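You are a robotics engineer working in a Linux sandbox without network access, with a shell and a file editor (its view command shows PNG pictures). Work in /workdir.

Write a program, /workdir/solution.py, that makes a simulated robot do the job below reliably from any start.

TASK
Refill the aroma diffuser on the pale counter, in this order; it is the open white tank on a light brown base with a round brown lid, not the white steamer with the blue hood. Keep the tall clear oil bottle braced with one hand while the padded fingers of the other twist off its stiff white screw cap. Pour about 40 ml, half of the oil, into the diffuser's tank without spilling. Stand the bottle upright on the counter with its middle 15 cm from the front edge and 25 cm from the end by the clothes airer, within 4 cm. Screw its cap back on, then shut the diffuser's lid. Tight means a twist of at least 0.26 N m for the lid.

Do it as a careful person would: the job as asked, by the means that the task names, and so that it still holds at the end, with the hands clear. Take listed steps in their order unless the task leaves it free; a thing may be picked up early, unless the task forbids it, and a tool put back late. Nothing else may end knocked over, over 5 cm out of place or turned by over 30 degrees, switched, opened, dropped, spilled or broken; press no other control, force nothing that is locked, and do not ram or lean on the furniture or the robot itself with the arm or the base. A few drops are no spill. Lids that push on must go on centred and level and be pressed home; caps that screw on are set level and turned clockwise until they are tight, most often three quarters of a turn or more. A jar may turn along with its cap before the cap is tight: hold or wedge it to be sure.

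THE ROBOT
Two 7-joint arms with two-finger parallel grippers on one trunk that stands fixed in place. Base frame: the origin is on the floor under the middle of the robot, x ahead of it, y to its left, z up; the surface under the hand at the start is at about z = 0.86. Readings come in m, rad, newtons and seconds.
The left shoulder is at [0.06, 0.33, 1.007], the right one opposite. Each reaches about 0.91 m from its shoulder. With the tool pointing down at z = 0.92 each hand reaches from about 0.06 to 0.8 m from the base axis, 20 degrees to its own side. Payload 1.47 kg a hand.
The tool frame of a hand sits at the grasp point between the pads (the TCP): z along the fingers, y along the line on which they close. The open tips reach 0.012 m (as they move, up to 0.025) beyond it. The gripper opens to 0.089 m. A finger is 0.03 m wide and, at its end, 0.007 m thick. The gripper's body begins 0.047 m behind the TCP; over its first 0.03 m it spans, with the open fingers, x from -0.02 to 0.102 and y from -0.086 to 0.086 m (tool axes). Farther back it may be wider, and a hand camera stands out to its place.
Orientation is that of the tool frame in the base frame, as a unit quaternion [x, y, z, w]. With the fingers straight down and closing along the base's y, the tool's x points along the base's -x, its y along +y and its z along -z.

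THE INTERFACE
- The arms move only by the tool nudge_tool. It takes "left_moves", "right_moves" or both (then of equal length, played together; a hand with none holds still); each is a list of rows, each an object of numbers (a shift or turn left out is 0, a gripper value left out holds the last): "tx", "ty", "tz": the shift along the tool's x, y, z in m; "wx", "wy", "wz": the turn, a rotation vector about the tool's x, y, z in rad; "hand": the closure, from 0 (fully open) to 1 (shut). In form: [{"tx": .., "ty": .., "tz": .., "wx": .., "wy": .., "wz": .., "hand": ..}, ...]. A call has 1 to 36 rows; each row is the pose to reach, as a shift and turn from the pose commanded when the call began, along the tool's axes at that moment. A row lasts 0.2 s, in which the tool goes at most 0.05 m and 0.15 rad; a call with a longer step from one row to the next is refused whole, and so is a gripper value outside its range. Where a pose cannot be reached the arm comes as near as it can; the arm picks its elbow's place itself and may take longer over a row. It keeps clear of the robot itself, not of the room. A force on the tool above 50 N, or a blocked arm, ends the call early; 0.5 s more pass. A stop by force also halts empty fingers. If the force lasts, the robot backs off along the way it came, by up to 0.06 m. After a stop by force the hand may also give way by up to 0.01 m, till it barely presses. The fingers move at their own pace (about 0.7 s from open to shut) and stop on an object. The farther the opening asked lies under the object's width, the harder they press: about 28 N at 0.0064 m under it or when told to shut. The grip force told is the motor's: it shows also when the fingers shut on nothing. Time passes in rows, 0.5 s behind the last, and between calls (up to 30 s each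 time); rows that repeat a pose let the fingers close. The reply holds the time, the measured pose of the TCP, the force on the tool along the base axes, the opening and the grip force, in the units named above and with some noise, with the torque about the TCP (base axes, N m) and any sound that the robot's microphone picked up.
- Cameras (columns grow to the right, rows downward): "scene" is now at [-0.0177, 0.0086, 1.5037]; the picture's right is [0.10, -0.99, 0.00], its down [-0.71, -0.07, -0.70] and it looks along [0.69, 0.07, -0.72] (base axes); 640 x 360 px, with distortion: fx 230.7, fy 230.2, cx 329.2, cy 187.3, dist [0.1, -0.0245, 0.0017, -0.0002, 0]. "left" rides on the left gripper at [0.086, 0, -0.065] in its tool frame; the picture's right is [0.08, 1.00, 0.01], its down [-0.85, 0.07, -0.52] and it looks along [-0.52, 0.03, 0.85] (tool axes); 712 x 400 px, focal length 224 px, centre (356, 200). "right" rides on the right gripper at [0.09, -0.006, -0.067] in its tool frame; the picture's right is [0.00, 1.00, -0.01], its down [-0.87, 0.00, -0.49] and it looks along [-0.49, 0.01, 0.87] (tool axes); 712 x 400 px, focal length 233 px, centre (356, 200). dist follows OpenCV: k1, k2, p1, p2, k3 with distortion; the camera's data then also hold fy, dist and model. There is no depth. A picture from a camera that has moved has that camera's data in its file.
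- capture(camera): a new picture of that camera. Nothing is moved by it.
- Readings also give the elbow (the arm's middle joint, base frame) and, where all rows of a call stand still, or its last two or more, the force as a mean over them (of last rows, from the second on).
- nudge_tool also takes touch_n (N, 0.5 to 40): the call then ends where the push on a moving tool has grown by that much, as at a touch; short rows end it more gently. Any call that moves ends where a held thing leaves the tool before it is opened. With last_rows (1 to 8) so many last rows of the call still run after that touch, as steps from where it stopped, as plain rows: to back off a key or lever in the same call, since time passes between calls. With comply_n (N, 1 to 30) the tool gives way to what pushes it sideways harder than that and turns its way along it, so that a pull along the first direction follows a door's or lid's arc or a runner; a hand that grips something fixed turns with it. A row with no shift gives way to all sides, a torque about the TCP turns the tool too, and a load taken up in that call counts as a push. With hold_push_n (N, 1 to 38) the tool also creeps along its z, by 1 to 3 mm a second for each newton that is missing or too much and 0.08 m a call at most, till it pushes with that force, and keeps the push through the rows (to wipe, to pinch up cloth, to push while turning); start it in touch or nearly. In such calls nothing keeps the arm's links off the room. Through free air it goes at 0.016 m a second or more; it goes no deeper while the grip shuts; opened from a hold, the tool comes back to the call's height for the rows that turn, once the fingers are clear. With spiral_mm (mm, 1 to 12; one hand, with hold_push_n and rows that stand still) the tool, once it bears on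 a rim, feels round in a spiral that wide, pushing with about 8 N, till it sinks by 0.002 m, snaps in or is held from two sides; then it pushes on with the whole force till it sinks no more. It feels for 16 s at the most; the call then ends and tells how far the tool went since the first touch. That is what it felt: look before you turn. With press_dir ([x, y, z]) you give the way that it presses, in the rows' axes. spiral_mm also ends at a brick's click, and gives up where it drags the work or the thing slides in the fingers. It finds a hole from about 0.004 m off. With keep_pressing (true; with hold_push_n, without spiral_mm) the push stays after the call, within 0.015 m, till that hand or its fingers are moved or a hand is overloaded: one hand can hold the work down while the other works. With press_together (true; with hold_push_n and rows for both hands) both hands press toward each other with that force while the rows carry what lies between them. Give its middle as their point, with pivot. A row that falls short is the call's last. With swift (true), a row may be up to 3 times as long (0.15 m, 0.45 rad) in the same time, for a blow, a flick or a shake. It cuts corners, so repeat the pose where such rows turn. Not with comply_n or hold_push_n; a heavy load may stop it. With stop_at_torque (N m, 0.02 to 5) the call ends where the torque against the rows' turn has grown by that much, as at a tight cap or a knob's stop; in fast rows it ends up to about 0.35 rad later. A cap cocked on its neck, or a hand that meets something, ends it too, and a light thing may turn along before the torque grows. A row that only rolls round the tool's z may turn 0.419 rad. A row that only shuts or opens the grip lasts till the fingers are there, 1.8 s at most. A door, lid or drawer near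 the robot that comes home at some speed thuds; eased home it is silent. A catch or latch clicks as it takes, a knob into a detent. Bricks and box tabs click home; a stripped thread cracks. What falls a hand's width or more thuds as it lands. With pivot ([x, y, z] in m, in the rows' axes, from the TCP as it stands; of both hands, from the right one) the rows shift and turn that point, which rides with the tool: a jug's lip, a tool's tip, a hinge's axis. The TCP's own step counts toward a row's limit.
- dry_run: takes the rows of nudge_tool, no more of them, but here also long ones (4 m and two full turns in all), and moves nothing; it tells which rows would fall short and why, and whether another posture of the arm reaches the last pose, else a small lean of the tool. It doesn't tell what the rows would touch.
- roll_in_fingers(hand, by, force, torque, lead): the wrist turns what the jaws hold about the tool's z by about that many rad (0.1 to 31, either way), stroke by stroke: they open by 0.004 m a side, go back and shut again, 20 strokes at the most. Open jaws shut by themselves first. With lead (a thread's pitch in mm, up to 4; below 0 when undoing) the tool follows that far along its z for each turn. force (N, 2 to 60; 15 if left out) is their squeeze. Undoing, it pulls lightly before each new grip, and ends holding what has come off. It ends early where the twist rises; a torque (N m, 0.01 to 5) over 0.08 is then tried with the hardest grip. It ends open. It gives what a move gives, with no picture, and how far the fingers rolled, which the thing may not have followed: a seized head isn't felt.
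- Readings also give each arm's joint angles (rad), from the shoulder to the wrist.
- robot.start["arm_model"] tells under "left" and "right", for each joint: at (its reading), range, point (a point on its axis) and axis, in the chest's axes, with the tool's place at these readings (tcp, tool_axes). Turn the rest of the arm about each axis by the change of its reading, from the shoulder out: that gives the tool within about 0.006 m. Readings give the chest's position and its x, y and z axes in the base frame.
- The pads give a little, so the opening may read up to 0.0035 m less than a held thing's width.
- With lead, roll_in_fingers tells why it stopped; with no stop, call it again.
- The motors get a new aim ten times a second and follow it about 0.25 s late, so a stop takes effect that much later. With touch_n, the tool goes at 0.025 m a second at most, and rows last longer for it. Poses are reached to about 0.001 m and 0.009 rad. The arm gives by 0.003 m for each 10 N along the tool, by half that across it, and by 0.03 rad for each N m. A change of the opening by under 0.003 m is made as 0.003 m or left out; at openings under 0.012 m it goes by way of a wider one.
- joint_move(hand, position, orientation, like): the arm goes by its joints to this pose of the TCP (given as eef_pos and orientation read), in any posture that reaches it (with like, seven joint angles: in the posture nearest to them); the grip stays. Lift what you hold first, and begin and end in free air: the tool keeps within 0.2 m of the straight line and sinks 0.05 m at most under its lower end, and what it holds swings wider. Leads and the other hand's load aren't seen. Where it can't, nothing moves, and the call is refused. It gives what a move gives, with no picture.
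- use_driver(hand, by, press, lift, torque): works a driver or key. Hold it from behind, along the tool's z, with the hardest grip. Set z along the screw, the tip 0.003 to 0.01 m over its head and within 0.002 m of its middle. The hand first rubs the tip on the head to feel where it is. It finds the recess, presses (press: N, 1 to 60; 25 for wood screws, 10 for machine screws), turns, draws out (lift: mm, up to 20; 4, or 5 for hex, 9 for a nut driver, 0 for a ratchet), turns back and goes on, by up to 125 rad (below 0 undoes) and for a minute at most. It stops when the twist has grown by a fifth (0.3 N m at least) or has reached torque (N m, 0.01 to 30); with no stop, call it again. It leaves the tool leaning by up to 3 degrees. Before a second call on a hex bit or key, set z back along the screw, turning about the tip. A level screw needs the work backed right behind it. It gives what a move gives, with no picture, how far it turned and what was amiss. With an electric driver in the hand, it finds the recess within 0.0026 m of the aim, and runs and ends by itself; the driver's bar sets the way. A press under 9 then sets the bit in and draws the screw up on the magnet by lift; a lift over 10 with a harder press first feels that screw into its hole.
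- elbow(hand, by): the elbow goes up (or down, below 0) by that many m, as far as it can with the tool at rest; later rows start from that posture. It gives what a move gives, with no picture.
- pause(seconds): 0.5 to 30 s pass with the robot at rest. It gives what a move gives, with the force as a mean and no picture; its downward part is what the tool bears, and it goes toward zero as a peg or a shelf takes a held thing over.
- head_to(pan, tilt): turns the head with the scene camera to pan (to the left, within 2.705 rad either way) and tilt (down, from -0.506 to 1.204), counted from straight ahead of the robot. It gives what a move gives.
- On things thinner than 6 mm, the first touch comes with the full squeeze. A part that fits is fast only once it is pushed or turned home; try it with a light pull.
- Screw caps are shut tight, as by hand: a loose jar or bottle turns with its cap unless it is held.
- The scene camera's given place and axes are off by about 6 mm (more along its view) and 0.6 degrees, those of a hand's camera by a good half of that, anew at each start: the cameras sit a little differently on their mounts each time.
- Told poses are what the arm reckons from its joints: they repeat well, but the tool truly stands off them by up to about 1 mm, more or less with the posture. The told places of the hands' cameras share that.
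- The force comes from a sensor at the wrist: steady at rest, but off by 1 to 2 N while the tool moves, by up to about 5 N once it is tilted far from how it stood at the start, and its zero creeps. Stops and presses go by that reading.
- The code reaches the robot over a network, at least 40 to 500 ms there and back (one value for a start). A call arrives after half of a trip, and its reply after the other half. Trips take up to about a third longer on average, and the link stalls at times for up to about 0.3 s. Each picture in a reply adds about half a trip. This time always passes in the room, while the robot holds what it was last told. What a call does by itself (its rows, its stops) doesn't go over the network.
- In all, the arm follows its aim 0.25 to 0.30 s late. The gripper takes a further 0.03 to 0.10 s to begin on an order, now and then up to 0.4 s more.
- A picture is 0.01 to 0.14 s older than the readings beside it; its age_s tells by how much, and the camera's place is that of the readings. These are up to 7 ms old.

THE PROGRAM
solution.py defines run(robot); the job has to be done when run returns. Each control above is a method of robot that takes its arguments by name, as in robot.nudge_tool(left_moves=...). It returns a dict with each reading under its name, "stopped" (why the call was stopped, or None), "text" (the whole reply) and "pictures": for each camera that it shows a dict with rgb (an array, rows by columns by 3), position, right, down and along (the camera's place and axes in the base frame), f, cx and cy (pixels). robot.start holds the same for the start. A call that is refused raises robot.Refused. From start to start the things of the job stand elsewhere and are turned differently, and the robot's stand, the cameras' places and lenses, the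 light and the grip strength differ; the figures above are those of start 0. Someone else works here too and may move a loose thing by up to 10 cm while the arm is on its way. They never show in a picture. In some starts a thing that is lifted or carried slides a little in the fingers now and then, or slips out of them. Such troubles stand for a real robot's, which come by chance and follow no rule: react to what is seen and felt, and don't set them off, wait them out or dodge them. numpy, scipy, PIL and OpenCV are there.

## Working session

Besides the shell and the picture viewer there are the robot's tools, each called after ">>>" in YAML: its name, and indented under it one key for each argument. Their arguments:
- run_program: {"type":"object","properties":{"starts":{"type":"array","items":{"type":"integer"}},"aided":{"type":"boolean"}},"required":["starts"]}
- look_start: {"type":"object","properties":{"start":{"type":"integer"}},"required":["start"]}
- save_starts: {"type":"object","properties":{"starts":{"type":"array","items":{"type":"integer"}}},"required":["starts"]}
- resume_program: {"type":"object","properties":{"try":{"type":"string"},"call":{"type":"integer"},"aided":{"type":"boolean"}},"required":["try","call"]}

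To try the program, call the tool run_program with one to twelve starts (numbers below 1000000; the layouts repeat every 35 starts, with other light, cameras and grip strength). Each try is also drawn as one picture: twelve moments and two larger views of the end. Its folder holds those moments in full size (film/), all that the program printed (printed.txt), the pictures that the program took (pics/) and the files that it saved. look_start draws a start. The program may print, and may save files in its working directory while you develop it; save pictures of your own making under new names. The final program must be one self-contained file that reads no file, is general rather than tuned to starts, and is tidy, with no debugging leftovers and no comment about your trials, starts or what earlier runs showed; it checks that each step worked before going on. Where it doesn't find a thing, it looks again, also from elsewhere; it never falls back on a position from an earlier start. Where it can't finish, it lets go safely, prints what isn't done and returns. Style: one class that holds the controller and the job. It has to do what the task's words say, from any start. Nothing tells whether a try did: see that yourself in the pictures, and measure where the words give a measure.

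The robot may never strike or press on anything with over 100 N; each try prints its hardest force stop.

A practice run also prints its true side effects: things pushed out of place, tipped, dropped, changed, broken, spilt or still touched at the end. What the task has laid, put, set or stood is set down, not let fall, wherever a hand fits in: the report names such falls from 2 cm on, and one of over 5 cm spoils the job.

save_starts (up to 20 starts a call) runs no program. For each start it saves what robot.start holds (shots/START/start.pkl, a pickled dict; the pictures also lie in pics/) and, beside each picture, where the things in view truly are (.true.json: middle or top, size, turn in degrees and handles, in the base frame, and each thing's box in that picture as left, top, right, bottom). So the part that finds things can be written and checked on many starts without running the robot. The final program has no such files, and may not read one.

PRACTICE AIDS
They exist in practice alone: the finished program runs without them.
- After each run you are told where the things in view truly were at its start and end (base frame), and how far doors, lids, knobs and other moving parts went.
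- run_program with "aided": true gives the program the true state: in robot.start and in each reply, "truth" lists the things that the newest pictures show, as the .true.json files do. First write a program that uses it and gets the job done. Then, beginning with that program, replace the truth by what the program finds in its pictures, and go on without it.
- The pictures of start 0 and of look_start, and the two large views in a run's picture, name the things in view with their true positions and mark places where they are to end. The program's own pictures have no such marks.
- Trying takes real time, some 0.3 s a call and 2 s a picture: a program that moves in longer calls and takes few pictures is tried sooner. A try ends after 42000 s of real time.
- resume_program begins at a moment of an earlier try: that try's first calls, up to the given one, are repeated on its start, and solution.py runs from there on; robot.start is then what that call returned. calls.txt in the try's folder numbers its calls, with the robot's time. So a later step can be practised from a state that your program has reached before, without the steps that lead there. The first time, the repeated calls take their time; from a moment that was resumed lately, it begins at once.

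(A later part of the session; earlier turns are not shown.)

```bash
cd /workdir; ls dev dev/src 2>/dev/null | head -80; wc -l dev/src/* 2>/dev/null || wc -l src/*; grep -B6 -A6 -m1 TROUBLE runs/015_start17/log.txt | cut -c1-260
```

```text
dev:
base.py
build.sh
e1.py
e2.py
e3.py
e4.py
ed.py
harness.py
k1.py
k2.py
k3.py
k4.py
kin.py
lay.py
lg.sh
mall.sh
mk.sh
mock.py
modes.py
mont.py
old_spot.txt
pl.sh
rj.py
sol.py
summ.py
summ2.py
t1.py
t10.py
t11.py
t12.py
t13.py
t14.py
t15.py
t16.py
t17.py
t18.py
t19.py
t2.py
t20.py
t3.py
t4.py
t5.py
t6.py
t7.py
t8.py
t9.py
tr.sh
x1.py
x2.py
x3.py
   78 src/00_head.py
   20 src/05_init.py
   74 src/10_geom.py
  100 src/20_views.py
  124 src/30_room.py
   93 src/35_bottle.py
   50 src/37_cap.py
   66 src/40_arm.py
  126 src/45_motion.py
  198 src/50_take.py
  146 src/55_cap.py
   26 src/58_oil.py
  135 src/60_pour.py
   69 src/70_lid.py
   50 src/80_job.py
 1355 total
   joints [ 0.76  0.47  0.27  1.14 -0.12  1.55 -1.44] predicted [ 0.75  0.46  0.27  1.2  -0.12  1.49 -1.44]
#82 t219.6 screw_cap_on/turn_cap roll_in_fingers ['right', 12, 60, 3, 0.42] p[0.414 0.15  1.066] w54.7 F[-0.6 -0.2  0.3] the twist at the wrist rose to the torque asked for ['fingers rolled: 4.398']
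== shut_lid after call 82 cpu 11
#83 t221.3 shut_lid/inspect_lid/withdraw/grip nudge_tool [2] p[0.414 0.15  1.066] w88.9 F[-0.6 -0.2  0.2]  
#84 t224.4 shut_lid/inspect_lid/withdraw/shift nudge_tool [11] p[0.414 0.149 1.149] w88.9 F[-0.4 -0.4  0.2]  
   joints [ 0.91  0.79  0.13  0.33 -0.09  2.02  0.15] predicted [ 0.9   0.73  0.13  0.44 -0.09  1.97  0.15]
TROUBLE shut_lid the right hand has no room to move
== shut_lid after call 84 cpu 11
TROUBLE shut_lid the right hand has no room to move
== shut_lid after call 84 cpu 11
TROUBLE shut_lid the right hand has no room to move
== shut_lid after call 84 cpu 11
TROUBLE shut_lid the right hand has no room to move
```

```bash
cd /workdir; cat src/00_head.py src/05_init.py src/10_geom.py src/20_views.py
```

```text
"""Refill the aroma diffuser: uncap the oil, pour half of it, stand and cap the bottle, shut the lid.

The left hand holds the bottle from the side and pours; the right hand works the cap from above.
Things are found by fitting their shapes to the pictures. Lengths are in m, angles in degrees
unless they go to the robot, and volumes in ml. A pose is a pair (position, rotation matrix).
"""
import cv2
import numpy as np
from scipy.ndimage import gaussian_filter
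from scipy.optimize import least_squares, minimize
from scipy.spatial.transform import Rotation, Slerp

UP = np.array([0.0, 0.0, 1.0])
HANDS = ("left", "right")
CAMERAS = ("scene", *HANDS)
ROW_TIME = 0.2

# Edges of a finger, measured from its pad in tool axes: both ends and the way out of the finger.
FINGER_EDGES = (((0.011, 0, 0.0115), (-0.011, 0, 0.0115), (0, -1, 0)),
                ((-0.014, 0, 0.009), (-0.014, 0, -0.016), (0, -1, 0)),
                ((0.014, 0.0015, 0.0115), (0.014, 0.0055, 0.0115), (0, 0, 1)),
                ((0.014, 0.0077, 0.01), (0.014, 0.0077, 0.001), (0, 1, 0)))

# Balls (x, y, z, radius) that hold a gripper with its camera, and its open fingers.
HAND_BALLS = np.array([(0, 0.022, -0.075, 0.031), (0, -0.022, -0.075, 0.031), (0, 0, -0.125, 0.044), (0, 0, -0.19, 0.042),
                       (0, 0, -0.25, 0.046), (0.05, 0, -0.095, 0.018), (0.09, 0, -0.078, 0.024)])
OPEN_HAND_BALLS = np.vstack([HAND_BALLS] + [[(0, 0.046 * s, 0, 0.016), (0, 0.055 * s, -0.028, 0.018),
                                             (0, 0.064 * s, -0.055, 0.022)] for s in (-1, 1)])
FOREARM_RADII = (0.048, 0.048, 0.052, 0.06, 0.075, 0.048, 0.048)
SHUT_TIP = 0.025
RIGHT_POSTURE = (0.2, -0.6, -0.3, 2.1, 0.7, 1.4, -1.4)
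ARM_SPAN = 0.66
TRUNK_RADIUS = 0.06

# The furniture, measured from the counter's front left corner.
COUNTER_HEIGHT = 0.86
COUNTER_THICKNESS = 0.035
WALL_DEPTH = 0.59
SHELF = (0.42, 0.37, 0.51)
AIRER_GAP = 0.28
GOAL = (0.15, 0.25)
CAP_SPOT = (0.16, 0.41)
POSTS = {"left": (0.17, 0.15, 0.25, 10), "right": (0.17, 0.64, 0.31, 22)}
USUAL_AZIMUTH = {"left": -85.0, "right": 70.0}

# The bottle, measured from the middle of its foot.
BODY_HALF = 0.0374
BODY_SQUARENESS = 3.15
INNER_HALF, INNER_FLOOR = 0.0357, 0.003
RING_HEIGHT = 0.1085
BAND_HEIGHT = 0.0245
GRASP_HEIGHT = 0.065
BOTTLE_BALLS = np.array([(0, 0, z, radius) for z, radius in ((0.025, 0.045), (0.065, 0.044), (0.105, 0.044),
                                                             (0.145, 0.03), (0.175, 0.021), (0.2, 0.02))])
BOTTLE_PROFILE = ((0.122, 0.04), (0.17, 0.015), (0.186, 0.0185))
MOUTH_HEIGHT = 0.213
CAP_TOP = 0.216
CAP_RADIUS = 0.0185
CAP_GRIP_HEIGHT = 0.208
CAP_LENGTH = 0.03
CAP_LEAD, CAP_TORQUE = 3, 0.42

# The pour: the tilts to carry the bottle at and just short of the flow, and what it keeps at steeper ones.
DOSE = 40.0
CARRY_TILT, POUR_START = 72.0, 92.0
EMPTY_TILT, KEPT_PER_DEGREE = 110.7, 6.6

# The diffuser, measured from the middle of its foot, and its lid, measured from the hinge.
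RIM_HEIGHT = 0.115
HINGE = np.array([0.056, 0.0, 0.116])
LID_OPEN = 95.0
LID_PROFILE = ((0.0, 0.054), (0.022, 0.054), (0.082, 0.007))
TAB_ROOT, TAB_PUSH, TAB_END, TAB_BACK = 0.109, 0.118, 0.128, 0.007


class DiffuserRefill:
    """The controller and the job."""

    def __init__(self, robot):
        self.robot = robot
        self.reading = robot.start
        self.random = np.random.default_rng(0)
        self.mounts = {hand: self.chain(self.inverse(self.camera_pose(robot.start["pictures"][hand])), self.pose(hand))
                       for hand in HANDS}
        self.camera_shift = {hand: np.zeros(3) for hand in HANDS}
        self.corner = self.counter_axes = self.diffuser = self.held = None
        self.neighbours, self.height_known = [], False
        self.neck_offset = np.zeros(3)
        self.cap_state, self.cap_turn = "tight", 0.0
        self.oil, self.oil_to_keep = 2 * DOSE, None
        self.ring = self.outline(BODY_HALF, RING_HEIGHT, BODY_SQUARENESS, 56)
        self.label_lines = np.vstack([self.ring, self.outline(BODY_HALF, BAND_HEIGHT, BODY_SQUARENESS, 24)])
        self.diffuser_shape = (
            np.vstack([self.outline(half, z, 14.0, 16) for half, z in ((0.0645, 0.006), (0.0645, 0.038), (0.058, 0.046))]),
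            np.vstack([self.outline(half, z, 4.0, 16) for half, z in ((0.05, 0.047), (0.05, RIM_HEIGHT))]),
            np.vstack([self.outline(radius, z, count=16) for z, radius in LID_PROFILE]) - [HINGE[0], 0, 0],
            self.grid([-TAB_END, -0.1], [-0.014, 0.014], [0.002, TAB_BACK]))

    # ------------------------------------------------------------------ geometry

    @staticmethod
    def unit(v):
        v = np.asarray(v, float)
        return v / np.maximum(np.linalg.norm(v, axis=-1, keepdims=True), 1e-9)

    @staticmethod
    def heading(azimuth, dip=0.0):
        """Unit vector at this azimuth that dips below the level by this much."""
        a, d = np.broadcast_arrays(np.radians(azimuth), np.radians(dip))
        return np.stack([np.cos(a) * np.cos(d), np.sin(a) * np.cos(d), -np.sin(d)], -1)

    @staticmethod
    def azimuth(v):
        return np.degrees(np.arctan2(v[..., 1], v[..., 0]))

    @staticmethod
    def wrap(angle, period=360.0):
        return (angle + period / 2) % period - period / 2

    @staticmethod
    def turn(axis, angle=1.0):
        """Rotation matrices about axes whose length scales the angle."""
        v = np.asarray(axis, float) * np.radians(angle)[..., None]
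        return Rotation.from_rotvec(v.reshape(-1, 3)).as_matrix().reshape(v.shape + (3,))

    @classmethod
    def frame(cls, z, x):
        """Axes with z as given and x as near to the given x as can be."""
        z = cls.unit(z)
        x = cls.unit(x - z * np.sum(x * z, -1, keepdims=True))
        return np.stack(np.broadcast_arrays(x, np.cross(z, x), z), -1)

    @staticmethod
    def place(pose, points):
        """Points given in the axes of a pose, in the frame that the pose is given in."""
        return pose[0] + np.asarray(points, float) @ pose[1].T

    @staticmethod
    def chain(outer, inner):
        return outer[0] + (outer[1] @ inner[0][..., None])[..., 0], outer[1] @ inner[1]

    @staticmethod
    def inverse(pose):
        return -pose[0] @ pose[1], pose[1].T

    @classmethod
    def outline(cls, half, height, squareness=2.0, count=24):
        """Points round a level circle or rounded square."""
        rays = cls.heading(np.arange(count) * 360.0 / count)
        reach = np.sum(np.abs(rays) ** squareness, -1, keepdims=True) ** (1 / squareness)
        return half * rays / reach + height * UP

    @staticmethod
    def grid(*axes):
        return np.stack(np.meshgrid(*axes, indexing="ij"), -1).reshape(-1, len(axes))

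    def search(self, score, start, spread, rounds=12, count=150):
        """Maximise a score that takes many parameter rows at once; gives the best row and its score."""
        best = np.array(start, float)
        mean, cov = best, np.diag(np.square(spread))
        for _ in range(rounds):
            rows = np.vstack([best, mean, self.random.multivariate_normal(mean, cov, count)])
            values = score(rows)
            elite = rows[np.argsort(-values)[:count // 8]]
            cov = 0.25 * cov + 0.6 * (elite - mean).T @ (elite - mean) / len(elite)
            best, mean = elite[0], elite.mean(0)
        return best, values.max()

    def pose(self, hand):
        return (np.array(self.reading[hand + "_eef_pos"]),
                Rotation.from_quat(self.reading[hand + "_orientation"]).as_matrix())

    # ------------------------------------------------------------------ pictures

    @staticmethod
    def camera_pose(picture):
        return np.array(picture["position"]), np.stack([picture["right"], picture["down"], picture["along"]], -1)

    def make_view(self, camera, picture):
        """A picture with maps that hardly depend on the light: warm (red over blue) and pink."""
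        view = dict(picture, camera=camera)
        if camera in HANDS:
            view["tool"] = self.chain(self.camera_pose(picture), self.mounts[camera])
            view["position"] = picture["position"] + view["tool"][1] @ self.camera_shift[camera]
        rgb = cv2.GaussianBlur(picture["rgb"].astype(np.float32), (0, 0), 0.7)
        red, green, blue = cv2.split(np.log(rgb + 15))
        view["light"] = (red + green + blue) / 3
        view["lit"] = (rgb.max(2) > 45).astype(np.float32)
        usable = view["lit"] * (rgb.max(2) < 250)
        pale = (usable > 0) & (view["light"] > np.median(view["light"]))
        for name, tint in (("warm", red - blue), ("pink", (red + blue) / 2 - green)):
            view["raw_" + name] = tint
            view[name] = (tint - (np.median(tint[pale]) if pale.any() else 0)) * usable
        return view

    def look(self, camera):
        return self.make_view(camera, self.robot.capture(camera=camera)["pictures"][camera])

    @staticmethod
    def project(view, points):
        """Pixel indices of points; those behind the camera land far outside the picture."""
        rays = points - view["position"]
        depth = np.maximum(rays @ view["along"], 1e-3)
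        x, y = rays @ view["right"] / depth, rays @ view["down"] / depth
        if "dist" in view:
            k1, k2, p1, p2, k3 = view["dist"]
            rr = np.minimum(x * x + y * y, 3.0)
            gain = 1 + rr * (k1 + rr * (k2 + rr * k3))
            x, y = (x * gain + 2 * p1 * x * y + p2 * (rr + 2 * x * x),
                    y * gain + 2 * p2 * x * y + p1 * (rr + 2 * y * y))
        return np.stack([view["cx"] + view["f"] * x, view["cy"] + view.get("fy", view["f"]) * y], -1) - 0.5

    @staticmethod
    def sample(image, pixels):
        """Values of a map at pixel places, NaN outside it."""
        rows, columns = image.shape
        inside = np.all((pixels >= 0) & (pixels < [columns - 1, rows - 1]), -1)
        x, y = np.moveaxis(np.where(inside[..., None], pixels, 0), -1, 0)
        i, j = y.astype(int), x.astype(int)
        upper = image[i, j] + (x - j) * (image[i, j + 1] - image[i, j])
        lower = image[i + 1, j] + (x - j) * (image[i + 1, j + 1] - image[i + 1, j])
        return np.where(inside, upper + (y - i) * (lower - upper), np.nan)

    def calibrate_camera(self, view):
        """Correct a hand camera's given place until it sees the edges of its dark fingers where they are."""
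        hand = view["camera"]
        half = self.reading[hand + "_grip_width"] / 2
        sides = np.array([[1, 1, 1], [1, -1, 1]])[:, None]
        points = (np.vstack([np.linspace(a, b, 8) for a, b, _ in FINGER_EDGES]) + [0, half, 0]) * sides
        outward = np.repeat([way for _, _, way in FINGER_EDGES], 8, 0) * sides

        def contrast(shifts, gap):
            outer, inner = (self.sample(view["light"], self.project(
                view, self.place(view["tool"], points + side * outward - shifts[:, None, None]))) for side in (gap, -gap))
            return np.nan_to_num(np.tanh(outer - inner)).mean((1, 2))

        shifts = self.grid(*[np.arange(-0.012, 0.013, 0.003)] * 3)
        shift = shifts[contrast(shifts, 0.003).argmax()]
        for gap in (0.002, 0.0007):
            shift, _ = self.search(lambda rows: contrast(rows, gap), shift, [gap] * 3, 6, 64)
        quality = contrast(shift[None], 0.0015)[0]
        if quality > 0.4:
            self.camera_shift[hand] = self.camera_shift[hand] + shift
            view["position"] = view["position"] + view["tool"][1] @ shift
        return quality

    def read(self, view, name, points):
        return np.nan_to_num(self.sample(view[name], self.project(view, points)))

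    def edge_strength(self, view, points, ahead, blur):
        """From -1 to 1, how clearly an edge runs through each point toward the one just ahead of it."""
        if ("edges", blur) not in view:
            down, right = np.gradient(view["light"])
            squared = (right + 1j * down) ** 2
            view["edges", blur] = gaussian_filter(squared / (np.abs(squared) + 0.025 ** 2), blur)
        pixels = self.project(view, points)
        across = np.angle((self.project(view, ahead) - pixels) @ [1j, -1])
        return np.real(np.nan_to_num(self.sample(view["edges", blur], pixels)) * np.exp(-2j * across))

    def facing(self, view, places, offsets):
        """Points at offsets (toward the camera, across, up) from each place."""
        toward = self.unit((view["position"] - places) * [1, 1, 0])
        axes = np.stack(np.broadcast_arrays(toward, np.cross(UP, toward), UP), -2)
        return places[:, None] + np.asarray(offsets, float) @ axes

    def spot_contrast(self, view, name, places, radius, limit):
        """How far a ball at each place stands out in a map from what is seen round it."""
        axes = self.frame(places - view["position"], np.array([0.0, 0.1, 1.0])).transpose(0, 2, 1)
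        inner, outer = (np.clip(self.read(view, name, places[:, None] + self.outline(r, 0, count=10) @ axes) / limit,
                                -0.3, 1).mean(1) for r in (0.5 * radius, 1.9 * radius))
        return inner - 0.7 * outer
```

```bash
cd /workdir; cat src/40_arm.py src/45_motion.py src/70_lid.py src/80_job.py
```

```text
    # ------------------------------------------------------------------ what the arms can reach

    def arm_frames(self, hand, joints):
        """Tool poses, joint points and joint axes for rows of joint angles."""
        model, chest = self.robot.start["arm_model"][hand], np.array(self.robot.start["chest position"])
        axes, shift, points, lines = np.tile(np.eye(3), (len(joints), 1, 1)), chest, [], []
        for point, axis, angles in zip(model["point"], self.unit(model["axis"]), (joints - model["at"]).T):
            points.append(axes @ point + shift)
            lines.append(axes @ axis)
            cross, angles = np.cross(np.eye(3), axis), angles[:, None, None]
            axes = axes @ (np.eye(3) + np.sin(angles) * cross + (1 - np.cos(angles)) * (cross @ cross))
            shift = points[-1] - axes @ point
        tool = axes @ model["tcp"] + shift, axes @ np.transpose(model["tool_axes"])
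        return tool, np.stack(points, 1), np.stack(lines, 1)

    def trace_arm(self, hand, paths):
        """Follow paths (path, step) from the present posture: forearm points, and the reach to spare in m."""
        low, high = np.transpose(self.robot.start["arm_model"][hand]["range"])
        joints = np.tile(self.reading[hand + "_joint angles"], (len(paths[0]), 1))
        traced, spare = [], []
        for position, axes in zip(paths[0].swapaxes(0, 1), paths[1].swapaxes(0, 1)):
            for _ in range(4):
                tool, points, lines = self.arm_frames(hand, joints)
                error = np.c_[position - tool[0], 0.125 * np.cross(tool[1], axes, axis=1).sum(2)]
                rates = np.concatenate([np.cross(lines, tool[0][:, None] - points), 0.25 * lines], 2)
                step = (rates @ np.linalg.solve(rates.swapaxes(1, 2) @ rates + 2e-4 * np.eye(6), error[..., None]))[..., 0]
                joints = np.clip(joints + step / np.maximum(1, 3 * np.abs(step).max(1, keepdims=True)), low, high)
            forearm = np.linspace(points[:, 4], points[:, 3], 5, axis=1)
            traced.append(np.concatenate([forearm, forearm[:, :2] + 0.065 * lines[:, 5:6]], 1))
            stretch = np.linalg.norm(points[:, 4] - points[:, 0], axis=1)
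            spare.append(np.min([0.2 * np.minimum(joints - low, high - joints).min(1), ARM_SPAN - stretch,
                                 0.06 - 10 * np.linalg.norm(error, axis=1)], 0))
        return np.stack(traced, 1), np.stack(spare, 1)

    def room_distance(self, points, things, lid=True):
        """Distance of points from the furniture, the diffuser and upright things (place, radius, height)."""
        def outside(*gaps):
            gaps = np.array(gaps)
            return np.linalg.norm(np.maximum(gaps, 0), axis=0) + np.minimum(gaps.max(0), 0)

        depth, left, height = np.moveaxis((points - self.corner) @ self.counter_axes, -1, 0)
        gaps = [height, WALL_DEPTH - depth, outside(SHELF[0] - depth, -left - SHELF[1], SHELF[2] - height),
                outside(AIRER_GAP - left, -depth), np.linalg.norm(points[..., :2], axis=-1) - TRUNK_RADIUS]
        gaps += [outside(np.linalg.norm((points - place)[..., :2], axis=-1) - radius, height - top)
                 for place, radius, top in things]
        body, hood = self.diffuser_poses(self.diffuser)
        local = self.place(self.inverse(body), points)
        for half, top, squareness in ((0.065, 0.046, 8), (0.051, RIM_HEIGHT, 4)):
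            gaps.append(outside(np.linalg.norm(local[..., :2], squareness, -1) - half, local[..., 2] - top))
        if lid:
            x, y, z = np.moveaxis(self.place(self.inverse(hood), points), -1, 0)
            gaps.append(outside(np.hypot(x + HINGE[0], y) - np.interp(z, *zip(*LID_PROFILE)), -z, z - LID_PROFILE[-1][0]))
            gaps.append(outside(np.abs(x + TAB_ROOT) - (TAB_END - TAB_ROOT), np.abs(y) - 0.014, np.abs(z) - TAB_BACK))
        return np.min(gaps, 0)

    def room_along(self, hand, paths, balls, things, lid=True):
        """The room (path, step), in m, that paths leave to the arm and to balls on the tool."""
        forearm, spare = self.trace_arm(hand, paths)
        centres = np.concatenate([paths[0][:, :, None] + balls[:, :3] @ paths[1].swapaxes(2, 3), forearm], 2)
        radii = np.r_[balls[:, 3], FOREARM_RADII]
        return np.minimum((self.room_distance(centres, things, lid) - radii).min(2), spare)

    def rate_paths(self, hand, paths, balls, things, lid=True, first=0):
        """The least room along each path, from a step on."""
        return self.room_along(hand, paths, balls, things, lid)[:, first:].min(1)

    # ------------------------------------------------------------------ moving

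    @staticmethod
    def angle_between(first, second):
        return np.degrees(Rotation.from_matrix(first.T @ second).magnitude())

    def is_at(self, hand, pose):
        position, axes = self.pose(hand)
        return np.linalg.norm(position - pose[0]) < 0.015 and self.angle_between(axes, pose[1]) < 5

    @staticmethod
    def blend(poses, shares):
        """The poses at fractional indices into a list of poses."""
        marks = np.arange(len(poses))
        positions = np.transpose([np.interp(shares, marks, column) for column in zip(*(p for p, _ in poses))])
        return positions, Slerp(marks, Rotation.from_matrix([axes for _, axes in poses]))(shares).as_matrix()

    def routes(self, hand, pose_lists, steps=5):
        """Paths (path, step) from where the hand is through each list of poses."""
        paths = [self.blend([self.pose(hand), *poses], np.arange(1, steps * len(poses) + 1) / steps) for poses in pose_lists]
        return tuple(np.array(part) for part in zip(*paths))

    def follow(self, hand, poses, speed=0.18, spin=36.0, touch=None, rest=1):
        """Go through the poses, easing in and out. With a touch force, tells whether that ended the move."""
        poses = [self.pose(hand), *poses]
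        times = np.cumsum([0] + [1e-4 + max(np.linalg.norm(b[0] - a[0]) / speed, self.angle_between(a[1], b[1]) / spin)
                                 for a, b in zip(poses, poses[1:])])
        marks = np.linspace(0, times[-1], int(times[-1] / (29 * ROW_TIME)) + 2)
        for begin, end in zip(marks, marks[1:]):
            count = int((end - begin) / ROW_TIME) + 3
            pace = np.minimum(np.minimum(np.arange(1, count + 1), np.arange(count, 0, -1)), 3)
            moments = begin + (end - begin) * np.cumsum([*pace] + [0] * rest) / pace.sum()
            shifts, turns = self.chain(self.inverse(self.pose(hand)),
                                       self.blend(poses, np.interp(moments, times, np.arange(len(poses)))))
            rows = [dict(zip(("tx", "ty", "tz", "wx", "wy", "wz"), row))
                    for row in np.c_[shifts, Rotation.from_matrix(turns).as_rotvec()].tolist()]
            self.reading = self.robot.nudge_tool(**{hand + "_moves": rows}, **({"touch_n": touch} if touch else {}))
            if self.reading["stopped"]:
                if touch and "force on the tool changed" in self.reading["stopped"]:
                    return True
                raise RuntimeError(self.reading["stopped"])
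        if not self.is_at(hand, poses[-1]):
            raise RuntimeError(f"the {hand} hand did not get where it should")
        return False

    def shift(self, hand, by, **options):
        position, axes = self.pose(hand)
        return self.follow(hand, [(position + by, axes)], **options)

    def grip(self, hand, closure):
        self.reading = self.robot.nudge_tool(**{hand + "_moves": [{"hand": closure}] * 2})
        return self.width(hand)

    def width(self, hand):
        return self.reading[hand + "_grip_width"]

    def pointing(self, azimuth, dip=0.0):
        """Tool axes with the fingers along this heading; the camera is on top, or below past a dip of 90."""
        return self.frame(self.heading(azimuth, dip), self.heading(azimuth, np.subtract(dip, 90)))

    def ways(self, hand, targets, rises=(0, 0.06, 0.12)):
        """Paths (path, step) to each of some pointing poses, the target of each path, and the cost of its detour.

        They swing round either way, may arch upward, and may point the fingers down while they swing.
        """
        def aims(axes):
            return self.azimuth(axes[..., 1]) + 90, np.degrees(np.arctan2(-axes[..., 2, 2], axes[..., 2, 0]))

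        start, axes = self.pose(hand)
        choice, long_way, rise, steep = self.grid(range(len(targets)), [0, 1], rises, [0, 1]).T[..., None]
        ends, end_axes = (np.array(part)[choice.astype(int)] for part in zip(*targets))
        (azimuth, dip), (end_azimuth, end_dip) = aims(axes), aims(end_axes)
        swing = self.wrap(end_azimuth - azimuth)
        swing -= long_way * np.copysign(360, swing)
        shares = np.arange(1, 13) / 12
        middle = np.minimum(4 * np.minimum(shares, 1 - shares), 1)
        dips = dip + (end_dip - dip) * shares
        positions = start + (ends - start) * shares[:, None] + (rise * middle)[..., None] * UP
        axes = self.pointing(azimuth + swing * np.clip(shares + steep * (shares - 0.5), 0, 1),
                             dips + steep * middle * (90 - dips))
        return (positions, axes), choice[:, 0].astype(int), (0.001 * steep + 2e-5 * np.abs(swing) + 0.02 * rise)[:, 0]

    def travel(self, hand, targets, **options):
        """Take a hand to the first of some pointing poses that has room, by a way that has room too."""
        balls, things = OPEN_HAND_BALLS, list(self.neighbours)
        if self.held and hand == "left":
            balls = self.loaded_balls()
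        elif self.held:
            things += self.bottle_columns()
        paths, choice, detour = self.ways(hand, targets)
        room = self.room_along(hand, paths, balls, things)
        cramped_start = max(-room[:, 0].max(), 0)
        room = np.min(room + cramped_start * np.linspace(1, 0, room.shape[1]), 1)
        best = np.argmax(np.minimum(room, 0.02) - 0.001 * choice - detour)
        if room[best] < -0.01:
            raise RuntimeError(f"the {hand} hand has no room to move")
        self.follow(hand, list(zip(paths[0][best], paths[1][best])), **options)

    def post(self, hand):
        """A hand's waiting pose, from which its camera overlooks the work."""
        depth, along, height, dip = POSTS[hand]
        return self.on_counter(depth, along, height), self.pointing(USUAL_AZIMUTH[hand], dip)

    def withdraw(self, hand):
        """Open a hand, draw it back and take it to its post."""
        if self.width(hand) < 0.08:
            self.grip(hand, 0.0)
        if not self.is_at(hand, self.post(hand)):
            position, axes = self.pose(hand)
            if position[2] < self.corner[2] + 0.24:
                self.shift(hand, -0.085 * axes[:, 2], speed=0.06)
            self.travel(hand, [self.post(hand)])
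            if hand == "left":
                self.raise_left_elbow()

    def unwind_right_arm(self):
        """Where the right wrist has got bent backward, give the arm its usual posture again in free air."""
        position, axes = self.on_counter(0.12, 0.6, 0.36), self.pointing(USUAL_AZIMUTH["right"], 40)
        self.travel("right", [(position, axes)])
        if self.reading["right_joint angles"][5] < 0:
            self.reading = self.robot.joint_move(hand="right", position=position.tolist(), like=list(RIGHT_POSTURE),
                                                 orientation=Rotation.from_matrix(axes).as_quat().tolist())

    def raise_left_elbow(self):
        self.reading = self.robot.elbow(hand="left", by=0.3)

    # ------------------------------------------------------------------ the diffuser's lid

    def lid_poses(self, axes, angles):
        """Tool poses that put the lowest edge of the shut fingertips behind the lid's tab at these angles."""
        level, ahead = axes[2, 0], np.cross(UP, axes[:, 1])
        edge = SHUT_TIP * axes[:, 2] - min(5 * level, 1) * (0.014 * axes[:, 0] + 0.008 * (2 * level ** 2 - 1) * ahead)
        poses = []
        for angle in angles:
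            lid = self.diffuser_poses(self.with_lid(angle))[1]
            cos, sin, _ = 0.007 * self.heading(angle)
            poses.append((self.place(lid, [-TAB_PUSH - cos, 0, TAB_BACK + sin]) - edge, axes))
        return poses

    def behind_lid(self):
        return min(self.diffuser[4] + 18, LID_OPEN + 11)

    def lid_stations(self, axes):
        """The hand's way to the open lid's tab, by a place from which its camera sees the diffuser."""
        behind = self.lid_poses(axes, [self.behind_lid()])[0][0]
        return [(behind + 0.07 * UP - 0.06 * axes[:, 2] * [1, 1, 0], axes), (behind + 0.035 * UP, axes), (behind, axes)]

    def plan_lid(self):
        """The room, the hand and its way to the lid: it should point nearly along the hinge to push the tab."""
        sides, skews, dips = self.grid([-90, 90], np.arange(-64, 65, 8), np.arange(10, 91, 10)).T
        options = self.pointing(self.diffuser[3] + sides + skews, dips)
        askew = np.abs(options[:, :, 2] @ self.heading(self.diffuser[3])) + np.abs(skews) / 200
        pushes = [self.lid_stations(axes) + self.lid_poses(axes, [75, 50, 25, 0]) for axes in options]
        found = []
        for hand in HANDS:
            ways, choice, detour = self.ways(hand, [push[0] for push in pushes], rises=(0.03,))
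            paths = [np.concatenate([ways[part], np.array([[pose[part] for pose in push] for push in pushes])[choice]], 1)
                     for part in (0, 1)]
            room = np.minimum(self.rate_paths(hand, ways, OPEN_HAND_BALLS, self.neighbours),
                              self.rate_paths(hand, paths, HAND_BALLS, self.neighbours, lid=False))
            values = np.minimum(room, 0.025) - (0.03 * askew - 2e-5 * dips)[choice] - detour
            best = values.argmax()
            found.append((values[best], room[best], hand, list(zip(ways[0][best], ways[1][best]))))
        return max(found, key=lambda entry: entry[0])[1:]

    def inspect_lid(self):
        """Take both hands clear and see the lid; tells whether it is shut."""
        for hand in HANDS[::-1]:
            self.withdraw(hand)
        self.find_diffuser([self.look(camera) for camera in CAMERAS], lid_angles=(0, 40))
        return self.diffuser[4] < 5

    def shut_lid(self):
        """Push the lid down by its tab with shut fingertips, and press it lightly on the rim."""
        if self.inspect_lid():
            return
        room, hand, way = self.plan_lid()
        if room < -0.005:
            raise RuntimeError("the lid is out of reach")
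        self.follow(hand, way)
        planned, axes = self.diffuser, way[-1][1]
        self.find_diffuser([self.look(camera) for camera in HANDS])
        if self.differs(planned):
            raise RuntimeError("the diffuser has moved")
        self.grip(hand, 1.0)
        self.follow(hand, self.lid_stations(axes)[1:2])
        arc = self.lid_poses(axes, np.linspace(self.behind_lid(), 8, 14))
        if not self.follow(hand, arc, 0.04, touch=6):
            self.follow(hand, self.lid_poses(axes, [0, -6]), 0.008, touch=5)
        reached = np.argmin([np.linalg.norm(position - self.pose(hand)[0]) for position, _ in arc])
        self.follow(hand, [(position + 0.015 * UP, axes) for position, _ in arc[reached::-1]] + way[-1:], 0.1)
        self.follow(hand, [*way[::-1], self.post(hand)])
        if not self.inspect_lid():
            raise RuntimeError("the lid is still open")

    # ------------------------------------------------------------------ the job

    def check_bottle_place(self):
        """See that the bottle still stands at its place, and put it back there if it has been moved."""
        goal = self.on_counter(*GOAL)
        for _ in range(3):
            self.withdraw("right")
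            foot, _ = self.find_bottle()
            if np.linalg.norm(foot - goal) < 0.025:
                return
            self.move_by_cap(foot, goal, 0)
        raise RuntimeError("the bottle stands too far from its place")

    def let_go(self):
        """Set down what the hands hold and take them clear, as far as that can be done."""
        for hand in HANDS[::-1]:
            try:
                if hand == "right" and self.cap_state == "off" and self.holds_cap():
                    self.put_cap_down()
                if hand == "left" and self.held and not self.bottle_stands():
                    self.set_bottle_down()
                self.withdraw(hand)
            except (RuntimeError, self.robot.Refused) as trouble:
                print(f"The {hand} hand could not be taken clear: {trouble}")

    def attempt(self, step):
        """Do a step, anew from where things are if it goes wrong; gives the last trouble if it never works."""
        for _ in range(5):
            try:
                return step()
            except (RuntimeError, self.robot.Refused) as error:
                trouble = str(error)
        return trouble

    def run(self):
        steps = (("find the things", self.survey), ("brace the bottle", self.take_bottle),
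                 ("unscrew the cap", self.unscrew_cap), ("pour the oil", self.pour_oil),
                 ("stand the bottle", self.stand_bottle), ("screw the cap on", self.screw_cap_on),
                 ("shut the lid", self.shut_lid), ("check the bottle's place", self.check_bottle_place))
        for index, (_, step) in enumerate(steps):
            trouble = self.attempt(step)
            if trouble:
                self.let_go()
                print(f"Not done: {', '.join(name for name, _ in steps[index:])}. Reason: {trouble}")
                return
        print(f"Done; about {self.oil:.0f} ml of oil are left in the bottle.")


def run(robot):
    DiffuserRefill(robot).run()
```

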